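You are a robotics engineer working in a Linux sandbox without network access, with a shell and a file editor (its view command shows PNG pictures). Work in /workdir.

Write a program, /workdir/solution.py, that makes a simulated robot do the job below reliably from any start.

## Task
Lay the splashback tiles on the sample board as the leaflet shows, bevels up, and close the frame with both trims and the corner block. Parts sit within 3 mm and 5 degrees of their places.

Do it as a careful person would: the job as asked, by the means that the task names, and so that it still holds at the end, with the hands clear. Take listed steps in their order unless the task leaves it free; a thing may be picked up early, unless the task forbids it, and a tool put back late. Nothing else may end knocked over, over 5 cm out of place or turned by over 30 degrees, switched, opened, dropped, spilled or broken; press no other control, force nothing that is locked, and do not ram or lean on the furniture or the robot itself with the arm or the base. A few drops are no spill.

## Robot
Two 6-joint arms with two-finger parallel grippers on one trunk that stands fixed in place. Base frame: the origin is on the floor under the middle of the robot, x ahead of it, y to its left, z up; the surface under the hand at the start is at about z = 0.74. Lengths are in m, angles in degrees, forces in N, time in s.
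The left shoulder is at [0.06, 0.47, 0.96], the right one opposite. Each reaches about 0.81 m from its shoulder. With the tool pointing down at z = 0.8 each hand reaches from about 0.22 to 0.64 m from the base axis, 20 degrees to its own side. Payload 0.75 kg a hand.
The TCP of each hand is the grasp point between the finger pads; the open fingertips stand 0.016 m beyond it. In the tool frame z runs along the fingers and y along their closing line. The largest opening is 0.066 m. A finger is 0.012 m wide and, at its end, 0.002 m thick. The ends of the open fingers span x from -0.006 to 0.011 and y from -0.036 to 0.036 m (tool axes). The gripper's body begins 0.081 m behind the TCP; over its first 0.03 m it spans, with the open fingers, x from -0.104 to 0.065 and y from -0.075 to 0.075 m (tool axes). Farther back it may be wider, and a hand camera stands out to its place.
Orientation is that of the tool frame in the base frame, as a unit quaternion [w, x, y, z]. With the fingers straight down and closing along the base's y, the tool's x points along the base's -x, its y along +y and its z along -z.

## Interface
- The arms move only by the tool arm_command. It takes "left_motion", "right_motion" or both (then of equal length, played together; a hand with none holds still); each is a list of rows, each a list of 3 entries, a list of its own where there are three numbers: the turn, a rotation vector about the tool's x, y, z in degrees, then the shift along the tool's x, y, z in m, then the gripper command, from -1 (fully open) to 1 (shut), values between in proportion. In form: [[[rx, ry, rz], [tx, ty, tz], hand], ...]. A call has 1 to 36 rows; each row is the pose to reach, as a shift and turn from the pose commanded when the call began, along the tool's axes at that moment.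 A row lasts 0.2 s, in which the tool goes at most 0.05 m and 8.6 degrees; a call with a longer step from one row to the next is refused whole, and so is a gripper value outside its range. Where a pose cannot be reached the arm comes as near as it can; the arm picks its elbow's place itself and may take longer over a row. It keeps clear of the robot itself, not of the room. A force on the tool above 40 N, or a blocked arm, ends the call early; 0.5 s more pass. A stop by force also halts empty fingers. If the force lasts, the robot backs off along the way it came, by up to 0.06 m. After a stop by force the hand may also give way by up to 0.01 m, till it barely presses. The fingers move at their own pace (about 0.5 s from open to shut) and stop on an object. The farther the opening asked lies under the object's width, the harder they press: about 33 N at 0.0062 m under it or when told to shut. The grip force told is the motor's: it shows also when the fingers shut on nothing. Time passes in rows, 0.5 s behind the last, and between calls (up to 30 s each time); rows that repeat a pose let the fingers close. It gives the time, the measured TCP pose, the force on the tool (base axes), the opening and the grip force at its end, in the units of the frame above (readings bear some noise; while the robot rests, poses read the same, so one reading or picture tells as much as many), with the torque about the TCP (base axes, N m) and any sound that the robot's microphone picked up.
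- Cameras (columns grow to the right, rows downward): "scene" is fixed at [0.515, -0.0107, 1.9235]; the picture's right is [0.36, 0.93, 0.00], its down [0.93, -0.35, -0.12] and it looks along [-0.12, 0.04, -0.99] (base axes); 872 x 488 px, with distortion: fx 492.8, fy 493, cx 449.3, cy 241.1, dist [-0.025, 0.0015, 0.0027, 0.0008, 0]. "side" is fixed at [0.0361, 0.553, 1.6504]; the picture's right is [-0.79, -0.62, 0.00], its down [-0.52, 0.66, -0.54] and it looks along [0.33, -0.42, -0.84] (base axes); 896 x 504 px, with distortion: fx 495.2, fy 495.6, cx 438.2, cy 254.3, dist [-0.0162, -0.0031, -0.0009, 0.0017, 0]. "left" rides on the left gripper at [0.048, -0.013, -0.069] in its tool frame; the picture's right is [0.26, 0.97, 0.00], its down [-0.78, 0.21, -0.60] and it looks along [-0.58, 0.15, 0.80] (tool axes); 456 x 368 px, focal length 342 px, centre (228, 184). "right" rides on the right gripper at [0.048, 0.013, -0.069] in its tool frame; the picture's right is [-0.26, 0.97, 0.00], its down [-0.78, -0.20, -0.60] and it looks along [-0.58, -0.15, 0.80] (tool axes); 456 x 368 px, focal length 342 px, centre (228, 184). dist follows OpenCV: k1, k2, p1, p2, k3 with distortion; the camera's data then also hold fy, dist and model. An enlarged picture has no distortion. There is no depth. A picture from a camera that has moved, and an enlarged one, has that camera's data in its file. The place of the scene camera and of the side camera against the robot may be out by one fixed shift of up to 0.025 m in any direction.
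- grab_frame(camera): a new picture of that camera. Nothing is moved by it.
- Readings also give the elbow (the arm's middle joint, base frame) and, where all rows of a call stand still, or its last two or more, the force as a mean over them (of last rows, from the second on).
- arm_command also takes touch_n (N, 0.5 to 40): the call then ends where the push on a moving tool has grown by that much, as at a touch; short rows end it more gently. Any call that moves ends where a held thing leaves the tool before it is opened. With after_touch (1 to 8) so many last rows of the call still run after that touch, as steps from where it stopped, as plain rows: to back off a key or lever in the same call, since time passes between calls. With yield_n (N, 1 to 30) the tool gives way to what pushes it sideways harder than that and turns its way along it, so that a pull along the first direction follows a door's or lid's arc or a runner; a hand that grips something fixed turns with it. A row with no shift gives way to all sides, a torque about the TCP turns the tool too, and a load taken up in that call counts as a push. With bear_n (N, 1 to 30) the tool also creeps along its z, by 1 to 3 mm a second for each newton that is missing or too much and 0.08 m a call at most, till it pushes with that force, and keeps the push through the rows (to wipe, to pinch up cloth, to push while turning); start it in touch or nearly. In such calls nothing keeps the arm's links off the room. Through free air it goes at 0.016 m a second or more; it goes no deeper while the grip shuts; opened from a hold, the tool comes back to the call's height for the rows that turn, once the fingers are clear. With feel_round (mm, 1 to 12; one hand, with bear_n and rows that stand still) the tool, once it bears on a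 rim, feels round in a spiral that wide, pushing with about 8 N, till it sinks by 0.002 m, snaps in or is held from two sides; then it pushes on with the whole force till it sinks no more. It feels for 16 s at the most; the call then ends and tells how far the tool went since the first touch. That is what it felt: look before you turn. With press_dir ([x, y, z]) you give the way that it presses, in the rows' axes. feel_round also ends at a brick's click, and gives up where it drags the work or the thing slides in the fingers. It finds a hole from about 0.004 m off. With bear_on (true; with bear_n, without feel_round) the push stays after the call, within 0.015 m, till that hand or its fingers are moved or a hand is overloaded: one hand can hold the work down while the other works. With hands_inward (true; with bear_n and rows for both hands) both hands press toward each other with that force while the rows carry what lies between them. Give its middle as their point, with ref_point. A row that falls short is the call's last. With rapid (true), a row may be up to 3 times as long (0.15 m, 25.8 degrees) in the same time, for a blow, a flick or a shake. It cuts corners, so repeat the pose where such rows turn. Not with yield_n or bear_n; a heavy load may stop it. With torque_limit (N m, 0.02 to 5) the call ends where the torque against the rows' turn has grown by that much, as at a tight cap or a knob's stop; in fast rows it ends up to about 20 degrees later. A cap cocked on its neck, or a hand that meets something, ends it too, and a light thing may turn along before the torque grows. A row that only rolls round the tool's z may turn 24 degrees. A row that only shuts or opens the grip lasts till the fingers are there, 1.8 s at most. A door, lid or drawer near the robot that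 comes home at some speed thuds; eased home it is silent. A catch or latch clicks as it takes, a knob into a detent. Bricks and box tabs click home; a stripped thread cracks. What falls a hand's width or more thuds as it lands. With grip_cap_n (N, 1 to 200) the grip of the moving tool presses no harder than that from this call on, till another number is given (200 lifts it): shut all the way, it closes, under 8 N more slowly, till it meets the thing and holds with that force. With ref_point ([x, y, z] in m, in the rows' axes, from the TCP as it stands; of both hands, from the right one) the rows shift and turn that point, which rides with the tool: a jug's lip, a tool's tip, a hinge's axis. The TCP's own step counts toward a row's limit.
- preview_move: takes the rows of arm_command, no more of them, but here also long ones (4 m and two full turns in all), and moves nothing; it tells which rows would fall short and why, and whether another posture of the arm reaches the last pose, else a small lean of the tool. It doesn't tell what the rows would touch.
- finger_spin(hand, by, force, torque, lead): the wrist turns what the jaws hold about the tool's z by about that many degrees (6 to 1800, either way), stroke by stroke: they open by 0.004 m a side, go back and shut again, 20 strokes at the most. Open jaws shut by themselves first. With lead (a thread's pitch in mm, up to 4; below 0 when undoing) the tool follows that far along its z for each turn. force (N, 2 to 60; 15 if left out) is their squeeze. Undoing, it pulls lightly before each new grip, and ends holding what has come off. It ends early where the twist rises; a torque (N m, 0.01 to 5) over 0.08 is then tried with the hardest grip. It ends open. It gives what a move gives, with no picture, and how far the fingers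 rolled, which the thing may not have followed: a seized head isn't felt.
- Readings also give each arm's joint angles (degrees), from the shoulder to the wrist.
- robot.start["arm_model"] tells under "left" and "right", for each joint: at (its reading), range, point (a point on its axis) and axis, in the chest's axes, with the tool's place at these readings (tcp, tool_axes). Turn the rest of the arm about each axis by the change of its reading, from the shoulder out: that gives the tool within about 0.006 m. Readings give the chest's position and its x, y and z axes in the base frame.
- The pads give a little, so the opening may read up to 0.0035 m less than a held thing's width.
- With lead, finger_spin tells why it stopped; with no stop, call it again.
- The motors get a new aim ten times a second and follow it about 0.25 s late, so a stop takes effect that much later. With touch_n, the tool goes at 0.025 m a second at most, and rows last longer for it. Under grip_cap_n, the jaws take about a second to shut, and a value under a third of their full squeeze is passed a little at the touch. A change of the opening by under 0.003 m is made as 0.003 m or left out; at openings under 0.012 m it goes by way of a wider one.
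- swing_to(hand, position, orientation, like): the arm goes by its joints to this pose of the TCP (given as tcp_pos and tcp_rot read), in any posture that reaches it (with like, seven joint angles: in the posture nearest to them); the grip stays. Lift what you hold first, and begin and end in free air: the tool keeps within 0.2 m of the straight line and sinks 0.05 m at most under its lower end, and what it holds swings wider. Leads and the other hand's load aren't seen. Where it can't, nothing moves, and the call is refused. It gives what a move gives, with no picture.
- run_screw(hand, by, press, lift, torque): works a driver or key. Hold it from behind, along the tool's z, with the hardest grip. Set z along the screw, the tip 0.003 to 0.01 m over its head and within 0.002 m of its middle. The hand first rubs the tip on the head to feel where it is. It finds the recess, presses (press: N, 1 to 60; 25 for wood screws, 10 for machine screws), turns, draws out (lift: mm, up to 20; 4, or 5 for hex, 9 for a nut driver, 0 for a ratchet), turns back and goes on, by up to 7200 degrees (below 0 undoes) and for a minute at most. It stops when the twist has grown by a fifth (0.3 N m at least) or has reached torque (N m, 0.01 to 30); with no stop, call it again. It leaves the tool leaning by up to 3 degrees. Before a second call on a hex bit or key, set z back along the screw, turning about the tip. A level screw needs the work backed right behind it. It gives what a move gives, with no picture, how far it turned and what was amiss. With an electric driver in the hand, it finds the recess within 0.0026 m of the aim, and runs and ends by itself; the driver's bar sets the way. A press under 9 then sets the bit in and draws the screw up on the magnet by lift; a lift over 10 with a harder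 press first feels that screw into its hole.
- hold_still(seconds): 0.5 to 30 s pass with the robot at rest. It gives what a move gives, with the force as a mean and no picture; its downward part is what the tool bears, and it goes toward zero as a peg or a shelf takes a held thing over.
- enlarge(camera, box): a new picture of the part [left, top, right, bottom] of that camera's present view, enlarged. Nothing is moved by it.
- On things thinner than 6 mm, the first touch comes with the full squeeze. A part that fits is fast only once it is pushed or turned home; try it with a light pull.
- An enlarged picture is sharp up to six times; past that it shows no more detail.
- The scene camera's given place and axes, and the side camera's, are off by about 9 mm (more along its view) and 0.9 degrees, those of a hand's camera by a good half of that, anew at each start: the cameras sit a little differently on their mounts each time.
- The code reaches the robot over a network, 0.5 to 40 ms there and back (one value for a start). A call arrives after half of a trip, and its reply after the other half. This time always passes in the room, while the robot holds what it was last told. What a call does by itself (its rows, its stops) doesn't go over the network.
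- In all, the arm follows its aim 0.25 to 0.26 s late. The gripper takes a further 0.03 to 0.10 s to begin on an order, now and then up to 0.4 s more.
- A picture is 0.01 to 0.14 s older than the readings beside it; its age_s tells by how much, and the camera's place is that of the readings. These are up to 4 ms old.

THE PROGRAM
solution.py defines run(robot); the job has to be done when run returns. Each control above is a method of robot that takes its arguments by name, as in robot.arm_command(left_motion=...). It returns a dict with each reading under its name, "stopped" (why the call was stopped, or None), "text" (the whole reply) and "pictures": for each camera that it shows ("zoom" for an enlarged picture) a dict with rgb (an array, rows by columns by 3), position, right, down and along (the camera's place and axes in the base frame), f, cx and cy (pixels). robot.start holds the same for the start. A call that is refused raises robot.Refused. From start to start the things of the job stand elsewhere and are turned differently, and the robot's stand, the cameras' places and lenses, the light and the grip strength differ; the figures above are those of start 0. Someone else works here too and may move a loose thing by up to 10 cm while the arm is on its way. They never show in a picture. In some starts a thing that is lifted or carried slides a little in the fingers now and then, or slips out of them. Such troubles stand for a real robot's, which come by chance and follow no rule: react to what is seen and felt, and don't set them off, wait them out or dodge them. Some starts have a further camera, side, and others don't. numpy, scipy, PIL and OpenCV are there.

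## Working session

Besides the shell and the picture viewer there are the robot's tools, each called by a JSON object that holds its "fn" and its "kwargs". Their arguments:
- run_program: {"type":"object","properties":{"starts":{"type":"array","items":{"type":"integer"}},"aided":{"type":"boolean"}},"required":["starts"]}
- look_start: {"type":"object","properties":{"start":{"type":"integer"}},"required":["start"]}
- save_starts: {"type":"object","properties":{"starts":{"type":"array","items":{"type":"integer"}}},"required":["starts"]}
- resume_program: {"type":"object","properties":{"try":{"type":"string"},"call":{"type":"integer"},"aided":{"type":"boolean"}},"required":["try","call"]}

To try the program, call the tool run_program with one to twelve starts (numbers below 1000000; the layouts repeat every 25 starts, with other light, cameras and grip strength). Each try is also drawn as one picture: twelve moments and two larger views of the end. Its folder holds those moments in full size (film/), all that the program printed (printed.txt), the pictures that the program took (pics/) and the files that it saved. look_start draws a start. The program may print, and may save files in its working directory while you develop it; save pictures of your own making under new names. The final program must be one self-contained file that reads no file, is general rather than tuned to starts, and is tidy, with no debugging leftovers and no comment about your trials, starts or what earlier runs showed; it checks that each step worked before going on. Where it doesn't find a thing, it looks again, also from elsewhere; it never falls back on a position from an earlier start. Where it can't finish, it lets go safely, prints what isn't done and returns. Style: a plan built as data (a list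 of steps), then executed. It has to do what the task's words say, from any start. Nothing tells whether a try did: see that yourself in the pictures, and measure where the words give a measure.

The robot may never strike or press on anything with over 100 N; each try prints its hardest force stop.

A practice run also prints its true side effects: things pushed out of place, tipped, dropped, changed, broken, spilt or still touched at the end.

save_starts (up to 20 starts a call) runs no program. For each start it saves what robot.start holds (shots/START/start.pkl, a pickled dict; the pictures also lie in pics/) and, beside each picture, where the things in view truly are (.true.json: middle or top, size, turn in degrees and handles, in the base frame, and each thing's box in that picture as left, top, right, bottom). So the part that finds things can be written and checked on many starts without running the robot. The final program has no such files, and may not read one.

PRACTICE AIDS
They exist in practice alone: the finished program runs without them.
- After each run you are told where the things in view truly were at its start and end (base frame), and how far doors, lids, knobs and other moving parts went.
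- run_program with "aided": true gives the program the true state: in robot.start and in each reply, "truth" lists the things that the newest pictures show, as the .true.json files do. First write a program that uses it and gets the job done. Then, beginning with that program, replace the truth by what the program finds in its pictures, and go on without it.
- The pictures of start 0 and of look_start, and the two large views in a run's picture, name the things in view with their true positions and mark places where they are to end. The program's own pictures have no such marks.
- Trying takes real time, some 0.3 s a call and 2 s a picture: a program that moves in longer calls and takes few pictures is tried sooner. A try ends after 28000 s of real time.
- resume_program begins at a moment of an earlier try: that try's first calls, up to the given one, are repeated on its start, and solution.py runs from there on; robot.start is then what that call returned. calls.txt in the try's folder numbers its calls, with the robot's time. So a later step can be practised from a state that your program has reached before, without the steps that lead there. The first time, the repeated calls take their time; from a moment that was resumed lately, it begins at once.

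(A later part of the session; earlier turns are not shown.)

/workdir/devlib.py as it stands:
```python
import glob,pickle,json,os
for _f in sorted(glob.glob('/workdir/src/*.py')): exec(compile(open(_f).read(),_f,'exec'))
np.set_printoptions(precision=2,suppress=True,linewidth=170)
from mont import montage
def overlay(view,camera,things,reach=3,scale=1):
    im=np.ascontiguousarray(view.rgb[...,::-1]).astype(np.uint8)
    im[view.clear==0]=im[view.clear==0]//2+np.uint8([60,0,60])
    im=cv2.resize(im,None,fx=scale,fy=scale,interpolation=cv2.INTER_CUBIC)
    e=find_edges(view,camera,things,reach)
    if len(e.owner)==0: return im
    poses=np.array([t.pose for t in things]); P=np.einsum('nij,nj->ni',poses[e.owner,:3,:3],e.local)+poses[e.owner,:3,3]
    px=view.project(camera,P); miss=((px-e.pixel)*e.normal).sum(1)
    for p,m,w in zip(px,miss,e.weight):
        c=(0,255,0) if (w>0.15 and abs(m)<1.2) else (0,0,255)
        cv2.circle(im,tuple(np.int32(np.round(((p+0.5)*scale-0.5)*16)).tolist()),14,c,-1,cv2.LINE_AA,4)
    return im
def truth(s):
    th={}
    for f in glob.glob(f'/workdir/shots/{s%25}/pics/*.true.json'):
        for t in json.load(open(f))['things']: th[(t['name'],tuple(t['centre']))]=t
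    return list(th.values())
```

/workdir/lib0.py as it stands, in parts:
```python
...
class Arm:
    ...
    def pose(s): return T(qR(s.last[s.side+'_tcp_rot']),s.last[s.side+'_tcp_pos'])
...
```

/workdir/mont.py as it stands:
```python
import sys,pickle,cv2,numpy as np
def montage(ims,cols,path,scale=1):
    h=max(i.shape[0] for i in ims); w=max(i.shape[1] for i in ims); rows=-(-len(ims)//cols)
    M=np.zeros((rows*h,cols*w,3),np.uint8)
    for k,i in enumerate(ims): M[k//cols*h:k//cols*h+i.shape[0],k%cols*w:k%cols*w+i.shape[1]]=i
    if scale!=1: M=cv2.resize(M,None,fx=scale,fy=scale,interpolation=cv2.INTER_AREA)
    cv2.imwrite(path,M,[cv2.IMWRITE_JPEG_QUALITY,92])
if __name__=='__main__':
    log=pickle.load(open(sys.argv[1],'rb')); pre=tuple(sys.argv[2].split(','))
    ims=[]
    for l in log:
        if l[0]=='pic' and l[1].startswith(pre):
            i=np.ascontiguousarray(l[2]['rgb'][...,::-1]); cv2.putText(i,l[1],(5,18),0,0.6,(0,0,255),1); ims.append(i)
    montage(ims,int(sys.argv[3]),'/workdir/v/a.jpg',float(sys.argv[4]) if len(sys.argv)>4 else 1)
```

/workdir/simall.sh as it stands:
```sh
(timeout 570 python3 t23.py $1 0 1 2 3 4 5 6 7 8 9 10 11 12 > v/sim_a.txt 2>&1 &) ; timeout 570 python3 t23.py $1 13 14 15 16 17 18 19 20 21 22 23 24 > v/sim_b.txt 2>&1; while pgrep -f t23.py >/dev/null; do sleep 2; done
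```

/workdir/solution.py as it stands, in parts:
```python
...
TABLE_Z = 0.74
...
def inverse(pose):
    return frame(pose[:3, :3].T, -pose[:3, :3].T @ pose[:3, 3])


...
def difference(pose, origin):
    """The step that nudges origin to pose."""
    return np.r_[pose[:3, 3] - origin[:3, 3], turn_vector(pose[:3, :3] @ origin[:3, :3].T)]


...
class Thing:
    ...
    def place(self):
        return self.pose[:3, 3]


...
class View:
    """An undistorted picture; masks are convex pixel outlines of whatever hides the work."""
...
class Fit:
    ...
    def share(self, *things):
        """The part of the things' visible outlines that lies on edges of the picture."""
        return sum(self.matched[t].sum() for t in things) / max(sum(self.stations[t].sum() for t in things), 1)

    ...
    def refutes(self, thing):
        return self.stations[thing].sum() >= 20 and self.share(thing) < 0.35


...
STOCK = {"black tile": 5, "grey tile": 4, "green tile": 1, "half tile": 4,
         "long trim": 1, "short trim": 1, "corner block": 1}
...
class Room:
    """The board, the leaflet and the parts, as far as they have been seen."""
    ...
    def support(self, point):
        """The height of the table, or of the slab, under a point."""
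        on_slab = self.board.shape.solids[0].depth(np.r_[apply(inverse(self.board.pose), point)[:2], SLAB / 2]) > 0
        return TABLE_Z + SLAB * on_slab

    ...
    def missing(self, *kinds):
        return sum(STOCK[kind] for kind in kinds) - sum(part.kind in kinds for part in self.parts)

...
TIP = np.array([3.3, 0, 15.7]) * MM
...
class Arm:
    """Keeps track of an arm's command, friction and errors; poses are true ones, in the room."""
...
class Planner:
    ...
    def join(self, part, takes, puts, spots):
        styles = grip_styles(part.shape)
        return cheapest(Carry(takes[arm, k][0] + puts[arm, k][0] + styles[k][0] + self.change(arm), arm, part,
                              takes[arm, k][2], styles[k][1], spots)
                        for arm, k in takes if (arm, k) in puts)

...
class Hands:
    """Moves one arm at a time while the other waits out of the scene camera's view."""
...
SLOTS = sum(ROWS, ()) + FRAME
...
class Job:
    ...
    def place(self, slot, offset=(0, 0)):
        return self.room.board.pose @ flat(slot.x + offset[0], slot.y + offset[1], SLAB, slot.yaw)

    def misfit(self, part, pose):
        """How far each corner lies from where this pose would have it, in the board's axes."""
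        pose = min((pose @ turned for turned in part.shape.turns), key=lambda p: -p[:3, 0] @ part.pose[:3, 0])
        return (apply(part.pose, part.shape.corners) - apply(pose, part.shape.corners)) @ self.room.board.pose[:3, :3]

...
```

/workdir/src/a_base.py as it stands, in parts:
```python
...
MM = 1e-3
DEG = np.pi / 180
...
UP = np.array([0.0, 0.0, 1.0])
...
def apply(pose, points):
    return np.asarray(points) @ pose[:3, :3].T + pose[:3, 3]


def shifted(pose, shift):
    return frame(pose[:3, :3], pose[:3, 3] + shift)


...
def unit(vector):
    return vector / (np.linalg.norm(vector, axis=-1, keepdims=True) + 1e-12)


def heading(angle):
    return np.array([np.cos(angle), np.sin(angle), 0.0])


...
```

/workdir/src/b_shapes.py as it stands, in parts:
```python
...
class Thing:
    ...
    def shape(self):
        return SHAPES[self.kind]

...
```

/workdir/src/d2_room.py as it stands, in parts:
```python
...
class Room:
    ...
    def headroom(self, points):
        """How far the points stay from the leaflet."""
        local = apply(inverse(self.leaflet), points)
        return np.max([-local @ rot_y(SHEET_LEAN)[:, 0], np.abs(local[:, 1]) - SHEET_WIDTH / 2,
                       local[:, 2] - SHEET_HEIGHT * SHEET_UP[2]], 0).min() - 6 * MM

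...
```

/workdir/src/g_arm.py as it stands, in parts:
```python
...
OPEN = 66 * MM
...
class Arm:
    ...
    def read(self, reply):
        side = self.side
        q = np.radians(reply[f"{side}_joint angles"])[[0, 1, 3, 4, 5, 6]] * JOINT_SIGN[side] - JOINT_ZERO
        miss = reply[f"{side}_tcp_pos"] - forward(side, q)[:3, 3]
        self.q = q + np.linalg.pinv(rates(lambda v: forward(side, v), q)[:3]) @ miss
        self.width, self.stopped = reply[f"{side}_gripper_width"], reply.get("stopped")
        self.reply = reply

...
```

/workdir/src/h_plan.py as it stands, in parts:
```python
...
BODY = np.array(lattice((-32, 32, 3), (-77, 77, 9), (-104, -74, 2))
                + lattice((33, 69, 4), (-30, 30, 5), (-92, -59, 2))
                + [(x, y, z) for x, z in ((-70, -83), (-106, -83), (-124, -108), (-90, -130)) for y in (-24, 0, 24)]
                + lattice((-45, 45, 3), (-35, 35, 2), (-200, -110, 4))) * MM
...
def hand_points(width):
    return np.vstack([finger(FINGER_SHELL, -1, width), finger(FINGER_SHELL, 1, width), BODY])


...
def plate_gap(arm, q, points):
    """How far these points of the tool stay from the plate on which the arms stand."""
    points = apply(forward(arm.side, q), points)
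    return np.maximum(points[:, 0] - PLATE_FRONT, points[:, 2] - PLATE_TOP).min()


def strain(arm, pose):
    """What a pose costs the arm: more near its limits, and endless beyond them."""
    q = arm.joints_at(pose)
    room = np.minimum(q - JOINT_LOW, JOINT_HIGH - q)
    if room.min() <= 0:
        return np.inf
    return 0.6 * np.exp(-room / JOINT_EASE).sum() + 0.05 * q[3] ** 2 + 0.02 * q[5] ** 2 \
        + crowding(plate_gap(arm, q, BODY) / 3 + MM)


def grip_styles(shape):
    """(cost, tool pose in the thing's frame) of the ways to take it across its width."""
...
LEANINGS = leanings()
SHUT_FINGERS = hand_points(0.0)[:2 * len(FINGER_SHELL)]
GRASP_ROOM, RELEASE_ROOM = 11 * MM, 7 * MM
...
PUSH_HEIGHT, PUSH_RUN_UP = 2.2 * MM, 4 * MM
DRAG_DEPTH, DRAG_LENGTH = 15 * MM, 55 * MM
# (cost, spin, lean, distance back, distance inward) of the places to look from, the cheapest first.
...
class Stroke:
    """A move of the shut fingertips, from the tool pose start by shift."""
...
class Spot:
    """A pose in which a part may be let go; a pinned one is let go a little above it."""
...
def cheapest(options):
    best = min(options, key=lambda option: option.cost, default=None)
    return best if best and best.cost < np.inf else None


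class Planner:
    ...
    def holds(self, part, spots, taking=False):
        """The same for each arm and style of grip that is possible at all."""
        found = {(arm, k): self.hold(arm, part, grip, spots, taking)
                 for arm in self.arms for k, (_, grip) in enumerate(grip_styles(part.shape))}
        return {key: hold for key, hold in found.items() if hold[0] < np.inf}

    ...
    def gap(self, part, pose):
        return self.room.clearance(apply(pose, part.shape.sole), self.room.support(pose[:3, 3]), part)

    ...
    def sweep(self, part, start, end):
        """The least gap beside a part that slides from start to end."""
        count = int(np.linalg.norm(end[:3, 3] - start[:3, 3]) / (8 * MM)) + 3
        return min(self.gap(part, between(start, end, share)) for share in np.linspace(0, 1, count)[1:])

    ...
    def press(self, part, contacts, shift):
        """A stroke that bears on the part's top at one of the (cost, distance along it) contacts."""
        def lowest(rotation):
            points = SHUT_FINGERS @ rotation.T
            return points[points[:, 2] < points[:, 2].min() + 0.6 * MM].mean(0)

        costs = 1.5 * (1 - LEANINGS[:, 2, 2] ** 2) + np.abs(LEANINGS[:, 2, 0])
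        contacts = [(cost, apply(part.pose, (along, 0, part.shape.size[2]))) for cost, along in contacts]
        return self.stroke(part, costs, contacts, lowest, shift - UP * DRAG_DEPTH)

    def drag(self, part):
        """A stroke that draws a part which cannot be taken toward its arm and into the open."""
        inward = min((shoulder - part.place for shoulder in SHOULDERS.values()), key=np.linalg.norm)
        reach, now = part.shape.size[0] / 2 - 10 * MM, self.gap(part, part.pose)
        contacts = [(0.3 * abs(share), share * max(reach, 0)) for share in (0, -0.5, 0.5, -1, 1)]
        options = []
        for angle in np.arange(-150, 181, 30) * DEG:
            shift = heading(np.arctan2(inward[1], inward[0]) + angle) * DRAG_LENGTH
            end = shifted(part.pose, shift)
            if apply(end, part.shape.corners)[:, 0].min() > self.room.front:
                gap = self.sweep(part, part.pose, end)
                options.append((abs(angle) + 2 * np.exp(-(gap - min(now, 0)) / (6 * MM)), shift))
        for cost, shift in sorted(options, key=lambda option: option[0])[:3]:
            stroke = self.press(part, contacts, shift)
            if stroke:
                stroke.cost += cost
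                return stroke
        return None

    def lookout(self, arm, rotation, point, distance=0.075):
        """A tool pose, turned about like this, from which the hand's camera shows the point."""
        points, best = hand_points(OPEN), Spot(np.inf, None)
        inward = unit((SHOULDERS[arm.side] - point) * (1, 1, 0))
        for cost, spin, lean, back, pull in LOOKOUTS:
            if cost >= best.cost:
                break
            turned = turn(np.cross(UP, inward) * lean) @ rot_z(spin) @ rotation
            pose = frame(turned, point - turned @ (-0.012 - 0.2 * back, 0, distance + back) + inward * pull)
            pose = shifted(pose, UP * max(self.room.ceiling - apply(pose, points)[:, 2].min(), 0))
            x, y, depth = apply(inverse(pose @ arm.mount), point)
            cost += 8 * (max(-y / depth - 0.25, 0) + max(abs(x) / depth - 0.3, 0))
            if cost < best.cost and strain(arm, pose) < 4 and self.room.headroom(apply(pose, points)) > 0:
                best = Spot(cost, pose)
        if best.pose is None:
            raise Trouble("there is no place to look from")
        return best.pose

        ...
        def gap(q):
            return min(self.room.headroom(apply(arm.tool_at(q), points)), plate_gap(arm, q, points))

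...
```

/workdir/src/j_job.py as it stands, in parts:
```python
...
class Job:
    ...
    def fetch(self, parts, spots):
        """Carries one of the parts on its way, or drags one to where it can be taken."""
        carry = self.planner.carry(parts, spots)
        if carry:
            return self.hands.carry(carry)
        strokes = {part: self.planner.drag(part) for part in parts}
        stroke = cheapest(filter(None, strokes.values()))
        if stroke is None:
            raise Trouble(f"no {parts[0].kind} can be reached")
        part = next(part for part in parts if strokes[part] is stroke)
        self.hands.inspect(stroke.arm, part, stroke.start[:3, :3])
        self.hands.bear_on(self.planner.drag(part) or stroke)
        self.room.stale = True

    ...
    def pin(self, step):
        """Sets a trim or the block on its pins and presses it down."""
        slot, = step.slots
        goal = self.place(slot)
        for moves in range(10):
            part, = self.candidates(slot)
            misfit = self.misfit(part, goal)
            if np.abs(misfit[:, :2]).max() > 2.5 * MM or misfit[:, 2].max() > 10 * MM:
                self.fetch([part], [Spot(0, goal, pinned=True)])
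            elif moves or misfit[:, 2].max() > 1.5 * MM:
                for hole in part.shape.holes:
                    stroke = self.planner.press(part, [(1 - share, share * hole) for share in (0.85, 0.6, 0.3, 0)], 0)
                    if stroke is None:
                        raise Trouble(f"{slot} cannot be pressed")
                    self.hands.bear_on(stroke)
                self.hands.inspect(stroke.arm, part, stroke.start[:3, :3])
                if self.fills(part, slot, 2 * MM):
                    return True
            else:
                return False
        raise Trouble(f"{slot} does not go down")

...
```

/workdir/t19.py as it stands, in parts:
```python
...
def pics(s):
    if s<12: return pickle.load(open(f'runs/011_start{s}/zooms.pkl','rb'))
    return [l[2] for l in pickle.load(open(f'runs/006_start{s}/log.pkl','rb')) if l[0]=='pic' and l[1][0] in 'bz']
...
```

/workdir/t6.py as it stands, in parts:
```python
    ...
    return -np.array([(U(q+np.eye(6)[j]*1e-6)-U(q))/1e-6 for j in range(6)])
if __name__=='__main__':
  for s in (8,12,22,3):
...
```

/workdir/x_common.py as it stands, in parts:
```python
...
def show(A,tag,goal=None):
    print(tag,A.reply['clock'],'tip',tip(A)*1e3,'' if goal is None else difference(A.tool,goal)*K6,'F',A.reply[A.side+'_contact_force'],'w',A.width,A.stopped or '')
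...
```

View /workdir/v/a.jpg

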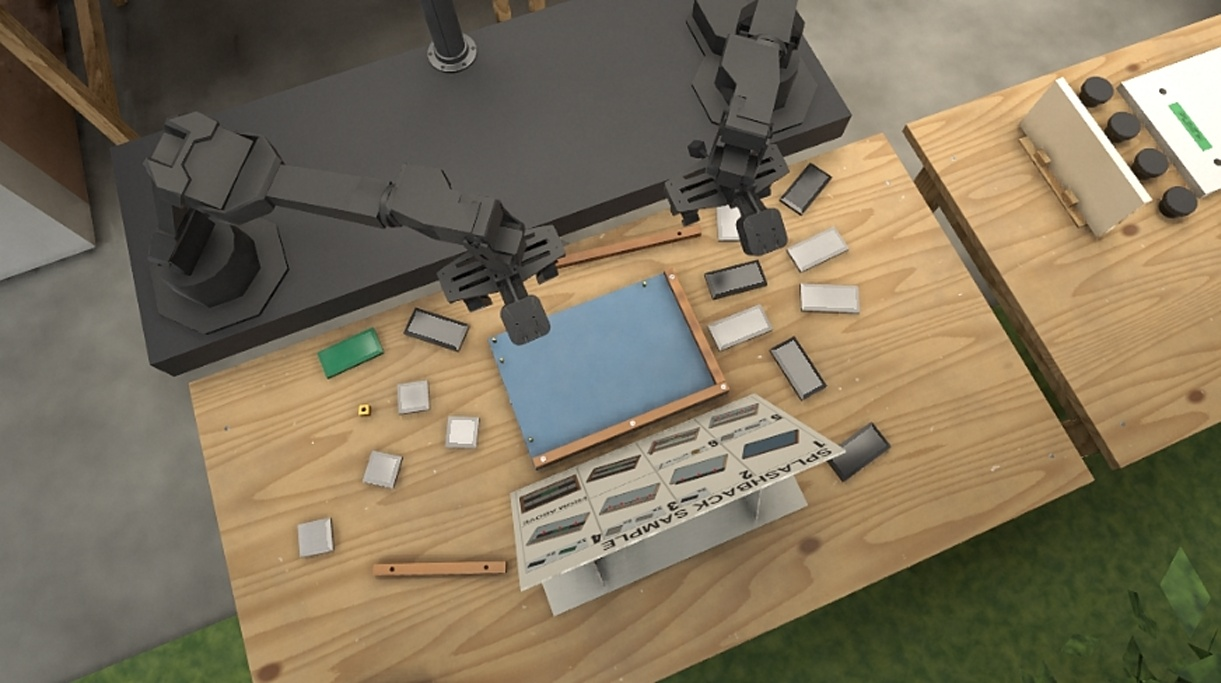

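```bash
cd /workdir && cat > ed.py <<'E'
def sub(f,a,b,n=1):
    s=open(f).read(); assert s.count(a)>=1,(f,a); assert n==0 or s.count(a)==1,('many',f,a); open(f,'w').write(s.replace(a,b))
def between(f,a,b,new):
    s=open(f).read(); i=s.index(a); j=s.index(b,i) if b else len(s); open(f,'w').write(s[:i]+new+s[j:])
A,B,C,D1,R,E,K,G,P,H,J=['/workdir/src/'+n+'.py' for n in 'a_base b_shapes c_fit d1_find d2_room e_fingers f_kin g_arm h_plan i_hands j_job'.split()]
E
python3 - <<'E'
from ed import *
between(P,"    def drag(self, part):","    def lookout(",'''    def drag(self, part, spots):
        """The next stroke that draws a part which cannot be taken toward a place where it can."""
        puts, styles = self.holds(part, spots), grip_styles(part.shape)
        reach, now = max(part.shape.size[0] / 2 - 10 * MM, 0), self.gap(part, part.pose)
        contacts = [(0.3 * abs(share), share * reach) for share in (0, -0.5, 0.5, -1, 1)]
        front = min(self.room.front, apply(part.pose, part.shape.corners)[:, 0].min())
        best = Stroke(np.inf, None, None, None)
        for length, angle in itertools.product((0.025, 0.05, 0.08, 0.12, 0.17, 0.25), np.arange(0, 360, 30) * DEG):
            end, cost = shifted(part.pose, heading(angle) * length), length / 0.03
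            if cost < best.cost and apply(end, part.shape.corners)[:, 0].min() > front:
                cost += 2 * np.exp((min(now, 0) - self.sweep(part, part.pose, end)) / (3 * MM))
                takes = self.holds(part, [Spot(0, end)], True) if cost < min(best.cost, 30) else {}
                cost += min((take[0] + styles[k][0] + min(puts.get((arm, k), [np.inf])[0], 5)
                             for (arm, k), take in takes.items()), default=np.inf)
                stroke = cost < best.cost and self.press(part, contacts, heading(angle) * min(length + DRAG_LAG, DRAG_LENGTH))
                if stroke and cost + stroke.cost < best.cost:
                    best = Stroke(cost + stroke.cost, stroke.arm, stroke.start, stroke.shift)
        return cheapest([best])

''')
sub(P,"DRAG_DEPTH, DRAG_LENGTH = 15 * MM, 55 * MM","DRAG_DEPTH, DRAG_LENGTH, DRAG_LAG = 15 * MM, 75 * MM, 10 * MM")
sub(P,'''        contacts = [(cost, apply(part.pose, (along, 0, part.shape.size[2]))) for cost, along in contacts]
''','''        contacts = [(cost, apply(part.pose, (along, 0, part.shape.size[2])) - unit(shift) * 5 * MM)
                    for cost, along in contacts]
''')
sub(P,'''"""A stroke that bears on the part's top at one of the (cost, distance along it) contacts."""''','''"""A stroke that bears on the part's top at one of the (cost, distance along it) contacts.

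        It draws the part from a little behind its middle, so that a trim does not roll over.
        """''')
sub(P,"plate_gap(arm, q, BODY)","plate_gap(arm, q, HAND)")
sub(P,"SHUT_FINGERS = hand_points(0.0)","HAND = hand_points(OPEN)\nSHUT_FINGERS = hand_points(0.0)")
sub(P,"        points, best = hand_points(OPEN), Spot(np.inf, None)\n","        best = Spot(np.inf, None)\n")
sub(P,"self.room.ceiling - apply(pose, points)[:, 2].min(), 0))\n            x,","self.room.ceiling - apply(pose, HAND)[:, 2].min(), 0))\n            x,")
sub(P,"self.room.headroom(apply(pose, points)) > 0:\n                best","self.room.headroom(apply(pose, HAND)) > 0:\n                best")
sub(J,"self.planner.drag(part) for part","self.planner.drag(part, spots) for part")
sub(J,"self.planner.drag(part) or","self.planner.drag(part, spots) or")
sub(J,"(0.85, 0.6, 0.3, 0)], 0)","(0.85, 0.6, 0.3, 0)], 0 * UP)")
E
bash simall.sh v;  cat v/sim_a.txt v/sim_b.txt | grep -E '^[0-9T]|!!' | sed "s/'//g" | cut -c1-230; grep -h 'drag [a-z]' v/sim_a.txt | head -40
```

```text
0 [0.61 0.1 ] True 0 t 19 {calls: 371, surveys: 7, rows: 2554, head: 8, looks: 94, carry: 17, maxcost: 3.6, push: 18, pushcost: 1.3, relay: 2}
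1 [0.61 0.1 ] True 0 t 25 {calls: 391, surveys: 8, rows: 2669, head: 20, looks: 97, carry: 17, maxcost: 4.3, push: 20, pushcost: 1.3, relay: 2, drag: 1}
2 [ 0.61 -0.  ] True 0 t 26 {calls: 400, surveys: 8, rows: 2729, head: 4, looks: 102, carry: 17, maxcost: 2.7, push: 16, pushcost: 1.4, relay: 5, drag: 1}
3 [0.66 0.1 ] True 0 t 46 {calls: 446, surveys: 9, rows: 3198, head: 32, looks: 109, carry: 17, maxcost: 4.6, push: 22, pushcost: 2.3, relay: 5, drag: 2}
4 [ 0.61 -0.  ] True 0 t 22 {calls: 394, surveys: 7, rows: 2706, head: 12, looks: 100, carry: 17, maxcost: 4.9, push: 18, pushcost: 1.3, relay: 4}
5 [0.56 0.1 ] True 0 t 18 {calls: 353, surveys: 7, rows: 2426, head: 7, looks: 90, carry: 17, maxcost: 4.0, push: 17, pushcost: 1.5, relay: 1}
6 [0.66 0.15] True 0 t 44 {calls: 454, surveys: 11, rows: 3176, head: 36, looks: 108, carry: 17, maxcost: 5.8, push: 25, pushcost: 1.5, relay: 3, drag: 4}
7 [0.66 0.2 ] True 0 t 18 {calls: 384, surveys: 7, rows: 2636, head: 23, looks: 95, carry: 17, maxcost: 4.3, push: 22, pushcost: 1.3, relay: 1}
8 [0.61 0.1 ] True 0 t 33 {calls: 403, surveys: 9, rows: 2804, head: 14, looks: 99, carry: 17, maxcost: 4.4, push: 21, pushcost: 1.4, relay: 2, drag: 2}
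9 [0.66 0.15] True 0 t 34 {calls: 417, surveys: 7, rows: 2815, head: 21, looks: 103, carry: 17, maxcost: 4.8, push: 24, pushcost: 1.8, relay: 3}
10 [0.66 0.15] True 0 t 36 {calls: 442, surveys: 10, rows: 3070, head: 18, looks: 106, carry: 17, maxcost: 4.8, push: 24, pushcost: 2.0, relay: 3, drag: 3}
11 [0.61 0.1 ] True 0 t 28 {calls: 370, surveys: 7, rows: 2560, head: 5, looks: 94, carry: 17, maxcost: 3.5, push: 18, pushcost: 1.4, relay: 2}
   !! head 0 right [<genexpr>, do, prepare, calibrate, travel] load None from [ 0.23 -0.31  0.86] to [ 0.16 -0.26  0.86] ends [26, 1]
   !! head -3 left [fetch, carry, carry, put, travel] load grey tile from [0.25 0.35 0.76] to [0.33 0.01 0.8 ] ends [-3, 65]
   !! head 1 left [do, pin, fetch, bear, bear_on] load None from [0.24 0.28 0.77] to [0.3  0.28 0.75] ends [17, 61]
12 [0.51 0.2 ] True 0 t 36 {calls: 376, surveys: 10, rows: 2643, head: -3, looks: 93, carry: 17, maxcost: 4.3, push: 17, pushcost: 1.4, drag: 3, relay: 1}
13 [0.57 0.25] True 0 t 21 {calls: 349, surveys: 7, rows: 2373, head: 7, looks: 91, carry: 17, maxcost: 3.1, push: 15, pushcost: 1.4, relay: 2}
14 [0.57 0.2 ] True 0 t 18 {calls: 342, surveys: 7, rows: 2354, head: 9, looks: 88, carry: 17, maxcost: 3.1, push: 15, pushcost: 1.8, relay: 1}
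15 [0.62 0.1 ] True 0 t 28 {calls: 396, surveys: 8, rows: 2707, head: 23, looks: 98, carry: 17, maxcost: 4.3, push: 21, pushcost: 1.6, relay: 2, drag: 1}
16 [0.62 0.  ] True 0 t 37 {calls: 417, surveys: 10, rows: 2888, head: 15, looks: 104, carry: 17, maxcost: 3.1, push: 16, pushcost: 1.6, relay: 5, drag: 3}
17 [0.57 0.1 ] True 0 t 18 {calls: 360, surveys: 7, rows: 2472, head: 5, looks: 91, carry: 17, maxcost: 3.8, push: 18, pushcost: 1.6, relay: 1}
18 [0.57 0.15] True 0 t 31 {calls: 351, surveys: 7, rows: 2402, head: 4, looks: 90, carry: 17, maxcost: 3.7, push: 17, pushcost: 1.5, relay: 1}
19 [0.62 0.1 ] True 0 t 37 {calls: 404, surveys: 9, rows: 2813, head: 5, looks: 99, carry: 17, maxcost: 4.3, push: 21, pushcost: 1.5, relay: 2, drag: 2}
20 [0.57 0.35] True 0 t 22 {calls: 354, surveys: 7, rows: 2541, head: 7, looks: 91, carry: 17, maxcost: 3.9, push: 15, pushcost: 1.9, relay: 2}
21 [0.66 0.15] True 0 t 43 {calls: 434, surveys: 9, rows: 3075, head: 21, looks: 105, carry: 17, maxcost: 4.8, push: 24, pushcost: 1.3, relay: 3, drag: 2}
22 [0.61 0.1 ] True 0 t 24 {calls: 398, surveys: 9, rows: 2712, head: 26, looks: 98, carry: 17, maxcost: 4.7, push: 20, pushcost: 1.5, relay: 2, drag: 2}
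23 [0.57 0.1 ] True 0 t 18 {calls: 347, surveys: 7, rows: 2405, head: 7, looks: 89, carry: 17, maxcost: 3.7, push: 16, pushcost: 1.5, relay: 1}
24 [0.57 0.1 ] True 0 t 21 {calls: 362, surveys: 8, rows: 2493, head: 18, looks: 91, carry: 17, maxcost: 3.3, push: 17, pushcost: 1.1, relay: 1, drag: 1}
  drag black tile [0.67 0.28] [-0.07  0.   -0.01] 33
  drag half tile [ 0.69 -0.44] [-0.03 -0.02 -0.01] 25
  drag black tile [0.67 0.39] [-0.07  0.   -0.01] 33
  drag black tile [0.64 0.39] [-0.04  0.   -0.01] 15
  drag black tile [0.68 0.36] [-0.07  0.04 -0.01] 33
  drag black tile [0.65 0.37] [-0.03  0.02 -0.01] 15
  drag black tile [0.71 0.46] [-0.07  0.   -0.01] 40
  drag black tile [0.66 0.46] [-0.06  0.   -0.01] 25
  drag grey tile [0.66 0.35] [-0.07  0.04 -0.01] 33
  drag grey tile [0.64 0.37] [-0.03  0.02 -0.01] 15
  drag green tile [ 0.64 -0.23] [ 0.02 -0.03 -0.01] 15
  drag black tile [0.7  0.35] [-0.07  0.04 -0.01] 40
  drag black tile [0.66 0.38] [-0.05  0.03 -0.01] 25
  drag green tile [ 0.28 -0.31] [ 0.05  0.03 -0.01] 25
  drag black tile [0.67 0.36] [-0.04  0.   -0.01] 25
  drag long trim [0.27 0.15] [ 0.06  0.   -0.01] 15
```

```bash
cd /workdir && cat > x_dev.py <<'E'


# ======== development logging (not part of the final program)
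import pickle, time, traceback, builtins
_T = open("trace.txt", "w"); _D = [0]; _PICS = []; _S = {"clock": 0.0, "truth": [], "n": 0}
np.set_printoptions(precision=1, suppress=True, linewidth=200)
def _log(*a):
    _T.write("%6.1f %4d " % (_S["clock"], _S["n"]) + "  " * _D[0] + " ".join(str(x) for x in a) + "\n"); _T.flush()
def print(*a):
    builtins.print("[%.0f s, call %d]" % (_S["clock"], _S["n"]), *a); _log("PRINT", *a)
class _Robot:
    def __init__(s, r): s.r = r; s.start = r.start; s.Refused = r.Refused; _S["truth"] = r.start.get("truth", [])
    def __getattr__(s, name):
        def call(**k):
            _S["n"] += 1
            r = getattr(s.r, name)(**k)
            _S["clock"] = r.get("clock", _S["clock"])
            if r.get("truth"): _S["truth"] = r["truth"]
            if name in ("arm_command", "swing_to"):
                odd = [l for l in r["text"].split("\n") if ":" not in l[:22] or l.startswith(("sound", "stopped", "note"))]
                odd = [l for l in odd if l.strip() and not l.startswith(("left_", "right_", "chest", "clock"))]
                if odd: _log("TEXT", odd)
            return r
        return call
def _board(pose):
    b = inverse(_J.room.board.pose) @ pose
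    return "b(%.1f %.1f %.1f | %.1f %.1f %.1f)" % (*(b[:3, 3] / MM), *(Rotation.from_matrix(b[:3, :3]).as_euler("xyz") / DEG))
def _slotmiss(part):
    best = min(((_J.misfit(part, _J.place(s)), s) for s in SLOTS if s.kind == part.kind), key=lambda p: np.abs(p[0]).max())
    return "slot%s max %.1f" % (best[0].mean(0) / MM, np.abs(best[0]).max() / MM) if np.abs(best[0]).max() < 0.12 else ""
def _wrap(cls, name, before=None, after=None):
    old = getattr(cls, name)
    def new(self, *a, **k):
        if before: _log(name.upper(), before(self, *a, **k))
        _D[0] += 1
        try: r = old(self, *a, **k)
        except Trouble as t:
            _log("!! trouble in", name, t); raise
        finally: _D[0] -= 1
        if after: _log(name + ":", after(self, r, *a, **k))
        return r
    setattr(cls, name, new)
def _tilt(p): return "tilt %.0f" % np.degrees(np.arccos(min(1, -p[2, 2])))
def _miss(arm, pose): return "miss %s rot %s F %s" % ((apply(arm.tool, TIP) - apply(pose, TIP)) / MM, difference(arm.tool, pose)[3:] / DEG, np.array(arm.reply[arm.side + "_contact_force"]))
def _overlay(view, camera, things):
    im = np.ascontiguousarray(view.rgb[..., ::-1]).astype(np.uint8); raw = cv2.imencode(".jpg", im, [1, 93])[1]
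    return raw, view.clear.copy() if view.clear.size < 2e5 else None
_FITS = []
_fit = fit
def fit(views, camera, covariance, things, doubts, *a, **k):
    before = [(t.kind, t.pose.copy()) for t in things]
    f = _fit(views, camera, covariance, things, doubts, *a, **k)
    _FITS.append((views, camera, covariance, before, [(t.kind, t.pose.copy()) for t in things], f, things)); del _FITS[:-12]
    return f
def _keep(tag, entry):
    views, camera, covariance, before, after, f, things = entry
    for v in views[:12]:
        _PICS.append(dict(tag=tag, n=_S["n"], jpg=cv2.imencode(".jpg", v.rgb[..., ::-1].astype(np.uint8), [1, 95])[1], clear=cv2.imencode(".png", v.clear)[1], f=v.f, centre=v.centre, given=v.given,
                          camera0=camera, covariance=covariance, camera=f.camera, before=before, after=after))
_look = Hands.look
def look(self, arm, part=None, guesses=(), rough=False):
    _FITS.clear(); tool = arm.tool; ok = "raised"
    try:
        ok = _look(self, arm, part, guesses, rough); return ok
    finally:
        if _FITS:
            e = max(_FITS, key=lambda e: e[5].matched[e[6][-1]].sum()); f, things = e[5], e[6]
            _keep("look %s %s" % (arm.side, ok), e if ok is True else _FITS[0])
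            d = difference(arm.tool, tool)
            _log("look#%d" % (len(_PICS) - 1), ok, "fits", len(_FITS), "share %.2f of %d" % (f.share(*things), sum(v.sum() for v in f.stations.values())), "tool moved", (apply(arm.tool, TIP) - apply(tool, TIP)) / MM, d[3:] / DEG,
                 *([part.kind, f.matched[things[-1]], f.stations[things[-1]], "vs guess", difference(part.pose, guesses[0][0]) / np.r_[[MM] * 3, [DEG] * 3], _board(part.pose), _slotmiss(part)] if part else []),
                 "refuted", [t.kind for t in things if f.refutes(t)] or "")
Hands.look = look
_wrap(Job, "do", lambda s, step: (step.action, [str(x) for x in step.slots][:1]))
_wrap(Job, "let_go", lambda s: "")
_wrap(Hands, "carry", lambda s, p: "%s %s %s cost %.1f %s off %.0f spots %d" % (p.arm.side, p.part.kind, p.part.place / MM, p.cost, _tilt(p.grip), apply(p.grip, TIP)[0] / MM, len(p.spots)))
_wrap(Hands, "take", lambda s, a, p, g: "", lambda s, r, a, p, g: "width %.1f %s" % (a.width / MM, _miss(a, p.pose @ g)))
_wrap(Hands, "put", lambda s, a, sp: "")
_wrap(Hands, "push", lambda s, t, st, ah, ex: "%s %s shift %s %s cost %.1f expect %s" % (st.arm.side, t.kind, st.shift / MM, _tilt(st.start), st.cost, _slotmiss(Thing(t.kind, ex))))
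_wrap(Hands, "bear_on", lambda s, st: "%s at %s shift %s %s" % (st.arm.side, st.start[:3, 3] / MM, st.shift / MM, _tilt(st.start)), lambda s, r, st: "height %.1f" % (r / MM))
_wrap(Hands, "calibrate", lambda s, a: a.side, lambda s, r, a: "errors %s %s" % (a.errors[:6] / DEG, a.errors[6:9] / MM))
_wrap(Hands, "park", None)
_wrap(Arm, "glide", None, lambda s, r, pose, *a, **k: _miss(s, pose))
_settle = Arm.settle
def settle(self, pose, near, tries=4):
    n = _S["n"]; _settle(self, pose, near, tries); _log("settle x%d" % (_S["n"] - n), near(self.tool), _miss(self, pose))
Arm.settle = settle
_wrap(Arm, "set_fingers", None, lambda s, r, o: "asked %.1f width %.1f force %s" % (o / MM, s.width / MM, s.reply[s.side + "_gripper_force"]))
def _surveyed(s, r):
    _FITS and _PICS.extend(dict(tag="survey", n=_S["n"], jpg=cv2.imencode(".jpg", v.rgb[..., ::-1].astype(np.uint8), [1, 95])[1], clear=cv2.imencode(".png", v.clear)[1], f=v.f, centre=v.centre, given=v.given,
                 camera0=s.camera, camera=s.camera, before=None, after=[(t.kind, t.pose.copy()) for t in s.things]) for v in r)
    pickle.dump((s.camera, s.leaflet, s.front, [(t.kind, t.pose) for t in s.things], [(a.mount, a.errors, a.doubt, a.edges, a.calibrated) for a in _J.hands.arms]), open("state%04d.pkl" % _S["n"], "wb"))
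    return "pics to #%d; %d parts, missing %s; laid: %s" % (len(_PICS) - 1, len(s.parts), [k for k in STOCK if s.missing(k)], "; ".join(p.kind[:5] + _slotmiss(p)[4:] for p in s.parts if s.support(p.place) > TABLE_Z))
_wrap(Room, "survey", None, _surveyed)
_refine = Room.refine
def refine(self, part, covers):
    old = part.pose; _FITS.clear(); _refine(self, part, covers)
    if _FITS: _keep("refine", _FITS[-1])
    _log("refine#%d" % (len(_PICS) - 1), "fits", len(_FITS), difference(part.pose, old) / np.r_[[MM] * 3, [DEG] * 3], _slotmiss(part))
Room.refine = refine
_Job = Job
def Job(robot):
    global _J
    _J = _Job(robot); return _J
_run = run
def run(robot):
    t0 = time.process_time()
    try: _run(_Robot(robot))
    except Exception:
        print(traceback.format_exc()[-1500:])
    finally:
        pickle.dump(_PICS, open("pics.pkl", "wb")); builtins.print("cpu %.0f s" % (time.process_time() - t0))
E
cat > mk.sh <<'E'
cd /workdir; cat src/*.py x_dev.py "$@" > solution.py; python3 -m py_compile solution.py
E
cat > show.py <<'E'
# python3 show.py rundir i j k ...  -> v/a.jpg  (overlay of logged looks; suffix b = before fit, r = raw)
from devlib import *
import sys
def load(run): return pickle.load(open(glob.glob(f'/workdir/runs/{run}*/pics.pkl')[0],'rb'))
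def view_of(e):
    v=View.__new__(View); v.rgb=cv2.imdecode(e['jpg'],1)[...,::-1].astype(np.float32); v.clear=cv2.imdecode(e['clear'],0); v.f,v.centre,v.given=e['f'],e['centre'],e['given']; return v
if __name__=='__main__':
    L=load(sys.argv[1]); ims=[]
    for a in sys.argv[2:]:
        e=L[int(a.rstrip('br'))]; v=view_of(e); b=a.endswith('b')
        sc=(1.5 if len(sys.argv)<7 else 1) if v.rgb.shape[1]<500 else 0.8
        if a.endswith('r'): im=cv2.resize(v.rgb[...,::-1].astype(np.uint8),None,fx=sc,fy=sc,interpolation=cv2.INTER_CUBIC)
        else: im=overlay(v,e['camera0' if b else 'camera'],[Thing(*t) for t in e['before' if b else 'after']],2,sc)
        cv2.putText(im,a+' '+e['tag'],(4,16),0,0.55,(0,255,255),1); ims.append(im)
    h=max(i.shape[0] for i in ims); w=max(i.shape[1] for i in ims); c=min(len(ims),max(1,1400//w))
    ims=[np.pad(i,((0,h-i.shape[0]),(0,w-i.shape[1]),(0,0))) for i in ims]; ims+=[ims[0]*0]*(-len(ims)%c)
    cv2.imwrite('v/a.jpg',np.vstack([np.hstack(ims[k:k+c]) for k in range(0,len(ims),c)]),[1,88])
E
bash mk.sh
```

```text
(no output)
```

{"fn": "run_program", "kwargs": {"starts": [0]}}

```text
start 0: the program ran to its end; ended at 1029 s after 679 calls; force stops 5, the hardest at 51 N; side effects: none; picture: runs/013_start0/film.png
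truly, at the start (base frame, m): black tile middle [0.401, 0.487, 0.745], turned 167.0 degrees; black tile middle [0.432, 0.247, 0.745], turned 84.0 degrees; black tile middle [0.524, -0.291, 0.745], turned -160.0 degrees; grey half tile middle [0.411, -0.275, 0.745], turned -2.0 degrees; grey tile middle [0.325, 0.184, 0.745], turned -112.0 degrees; grey tile middle [0.535, 0.343, 0.745], turned -84.0 degrees; grey half tile middle [0.418, -0.362, 0.745], turned -116.0 degrees; black tile middle [0.649, 0.209, 0.745], turned 28.0 degrees; green tile middle [0.415, -0.502, 0.745], turned -83.0 degrees; black tile middle [0.635, 0.335, 0.745], turned 125.0 degrees; grey half tile middle [0.336, -0.31, 0.745], turned -144.0 degrees; grey tile middle [0.428, 0.36, 0.745], turned 3.0 degrees; grey tile middle [0.541, 0.201, 0.745], turned -99.0 degrees; grey half tile middle [0.677, -0.339, 0.745], turned -143.0 degrees; short oak trim middle [0.61, -0.38, 0.747], turned -90.0 degrees; long oak trim middle [0.308, -0.065, 0.747], turned -89.0 degrees
truly, at the end (base frame, m): black tile middle [0.415, 0.491, 0.745], turned 167.0 degrees; black tile middle [0.398, -0.068, 0.757], turned 91.0 degrees; black tile middle [0.59, -0.052, 0.757], turned -90.0 degrees; grey half tile middle [0.411, -0.275, 0.745], turned -2.0 degrees; grey tile middle [0.325, 0.184, 0.745], turned -112.0 degrees; grey tile middle [0.535, 0.343, 0.745], turned -84.0 degrees; grey half tile middle [0.418, -0.362, 0.745], turned -116.0 degrees; black tile middle [0.649, 0.209, 0.745], turned 28.0 degrees; green tile middle [0.415, -0.502, 0.745], turned -83.0 degrees; black tile middle [0.59, 0.05, 0.757], turned 90.0 degrees; grey half tile middle [0.336, -0.31, 0.745], turned -144.0 degrees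; grey tile middle [0.428, 0.36, 0.745], turned 3.0 degrees; grey tile middle [0.541, 0.201, 0.745], turned -99.0 degrees; grey half tile middle [0.677, -0.339, 0.745], turned -143.0 degrees; short oak trim middle [0.61, -0.38, 0.747], turned -90.0 degrees; long oak trim middle [0.308, -0.065, 0.747], turned -89.0 degrees
[650 s, call 495] Trouble: the black tile in row 1, place 3 does not go home.
[814 s, call 603] Trouble: the left arm was stopped: stopped in row 5 (left hand): the force on the tool passed its limit at 44 N (the readings are from after the stop); the commanded pose is now the measured one.
[866 s, call 621] Trouble: the left arm was stopped: stopped in row 4 (left hand): the force on the tool passed its limit at 51 N (the readings are from after the stop); the commanded pose is now the measured one.
[917 s, call 639] Trouble: the left arm was stopped: stopped in row 4 (left hand): the force on the tool passed its limit at 45 N (the readings are from after the stop); the commanded pose is now the measured one.
[968 s, call 657] Trouble: the left arm was stopped: stopped in row 5 (left hand): the force on the tool passed its limit at 48 N (the readings are from after the stop); the commanded pose is now the measured one.
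[1019 s, call 675] Trouble: the left arm was stopped: stopped in row 5 (left hand): the force on the tool passed its limit at 49 N (the readings are from after the stop); the commanded pose is now the measured one.
[1029 s, call 679] Not done: the black tile in row 1, place 3; the half tile in row 2, place 1; the grey tile in row 2, place 2; the grey tile in row 2, place 3; the half tile in row 2, place 4; the black tile in row 3, place 1; the green tile in row 3, place 2; the black tile in row 3, place 3; the half tile in row 4, place 1; the grey tile in row 4, place 2; the grey tile in row 4, place 3; the half tile in row 4, place 4; the corner block on the corner pin; the long trim on the near pins; the short trim on the right pins.
cpu 338 s
```

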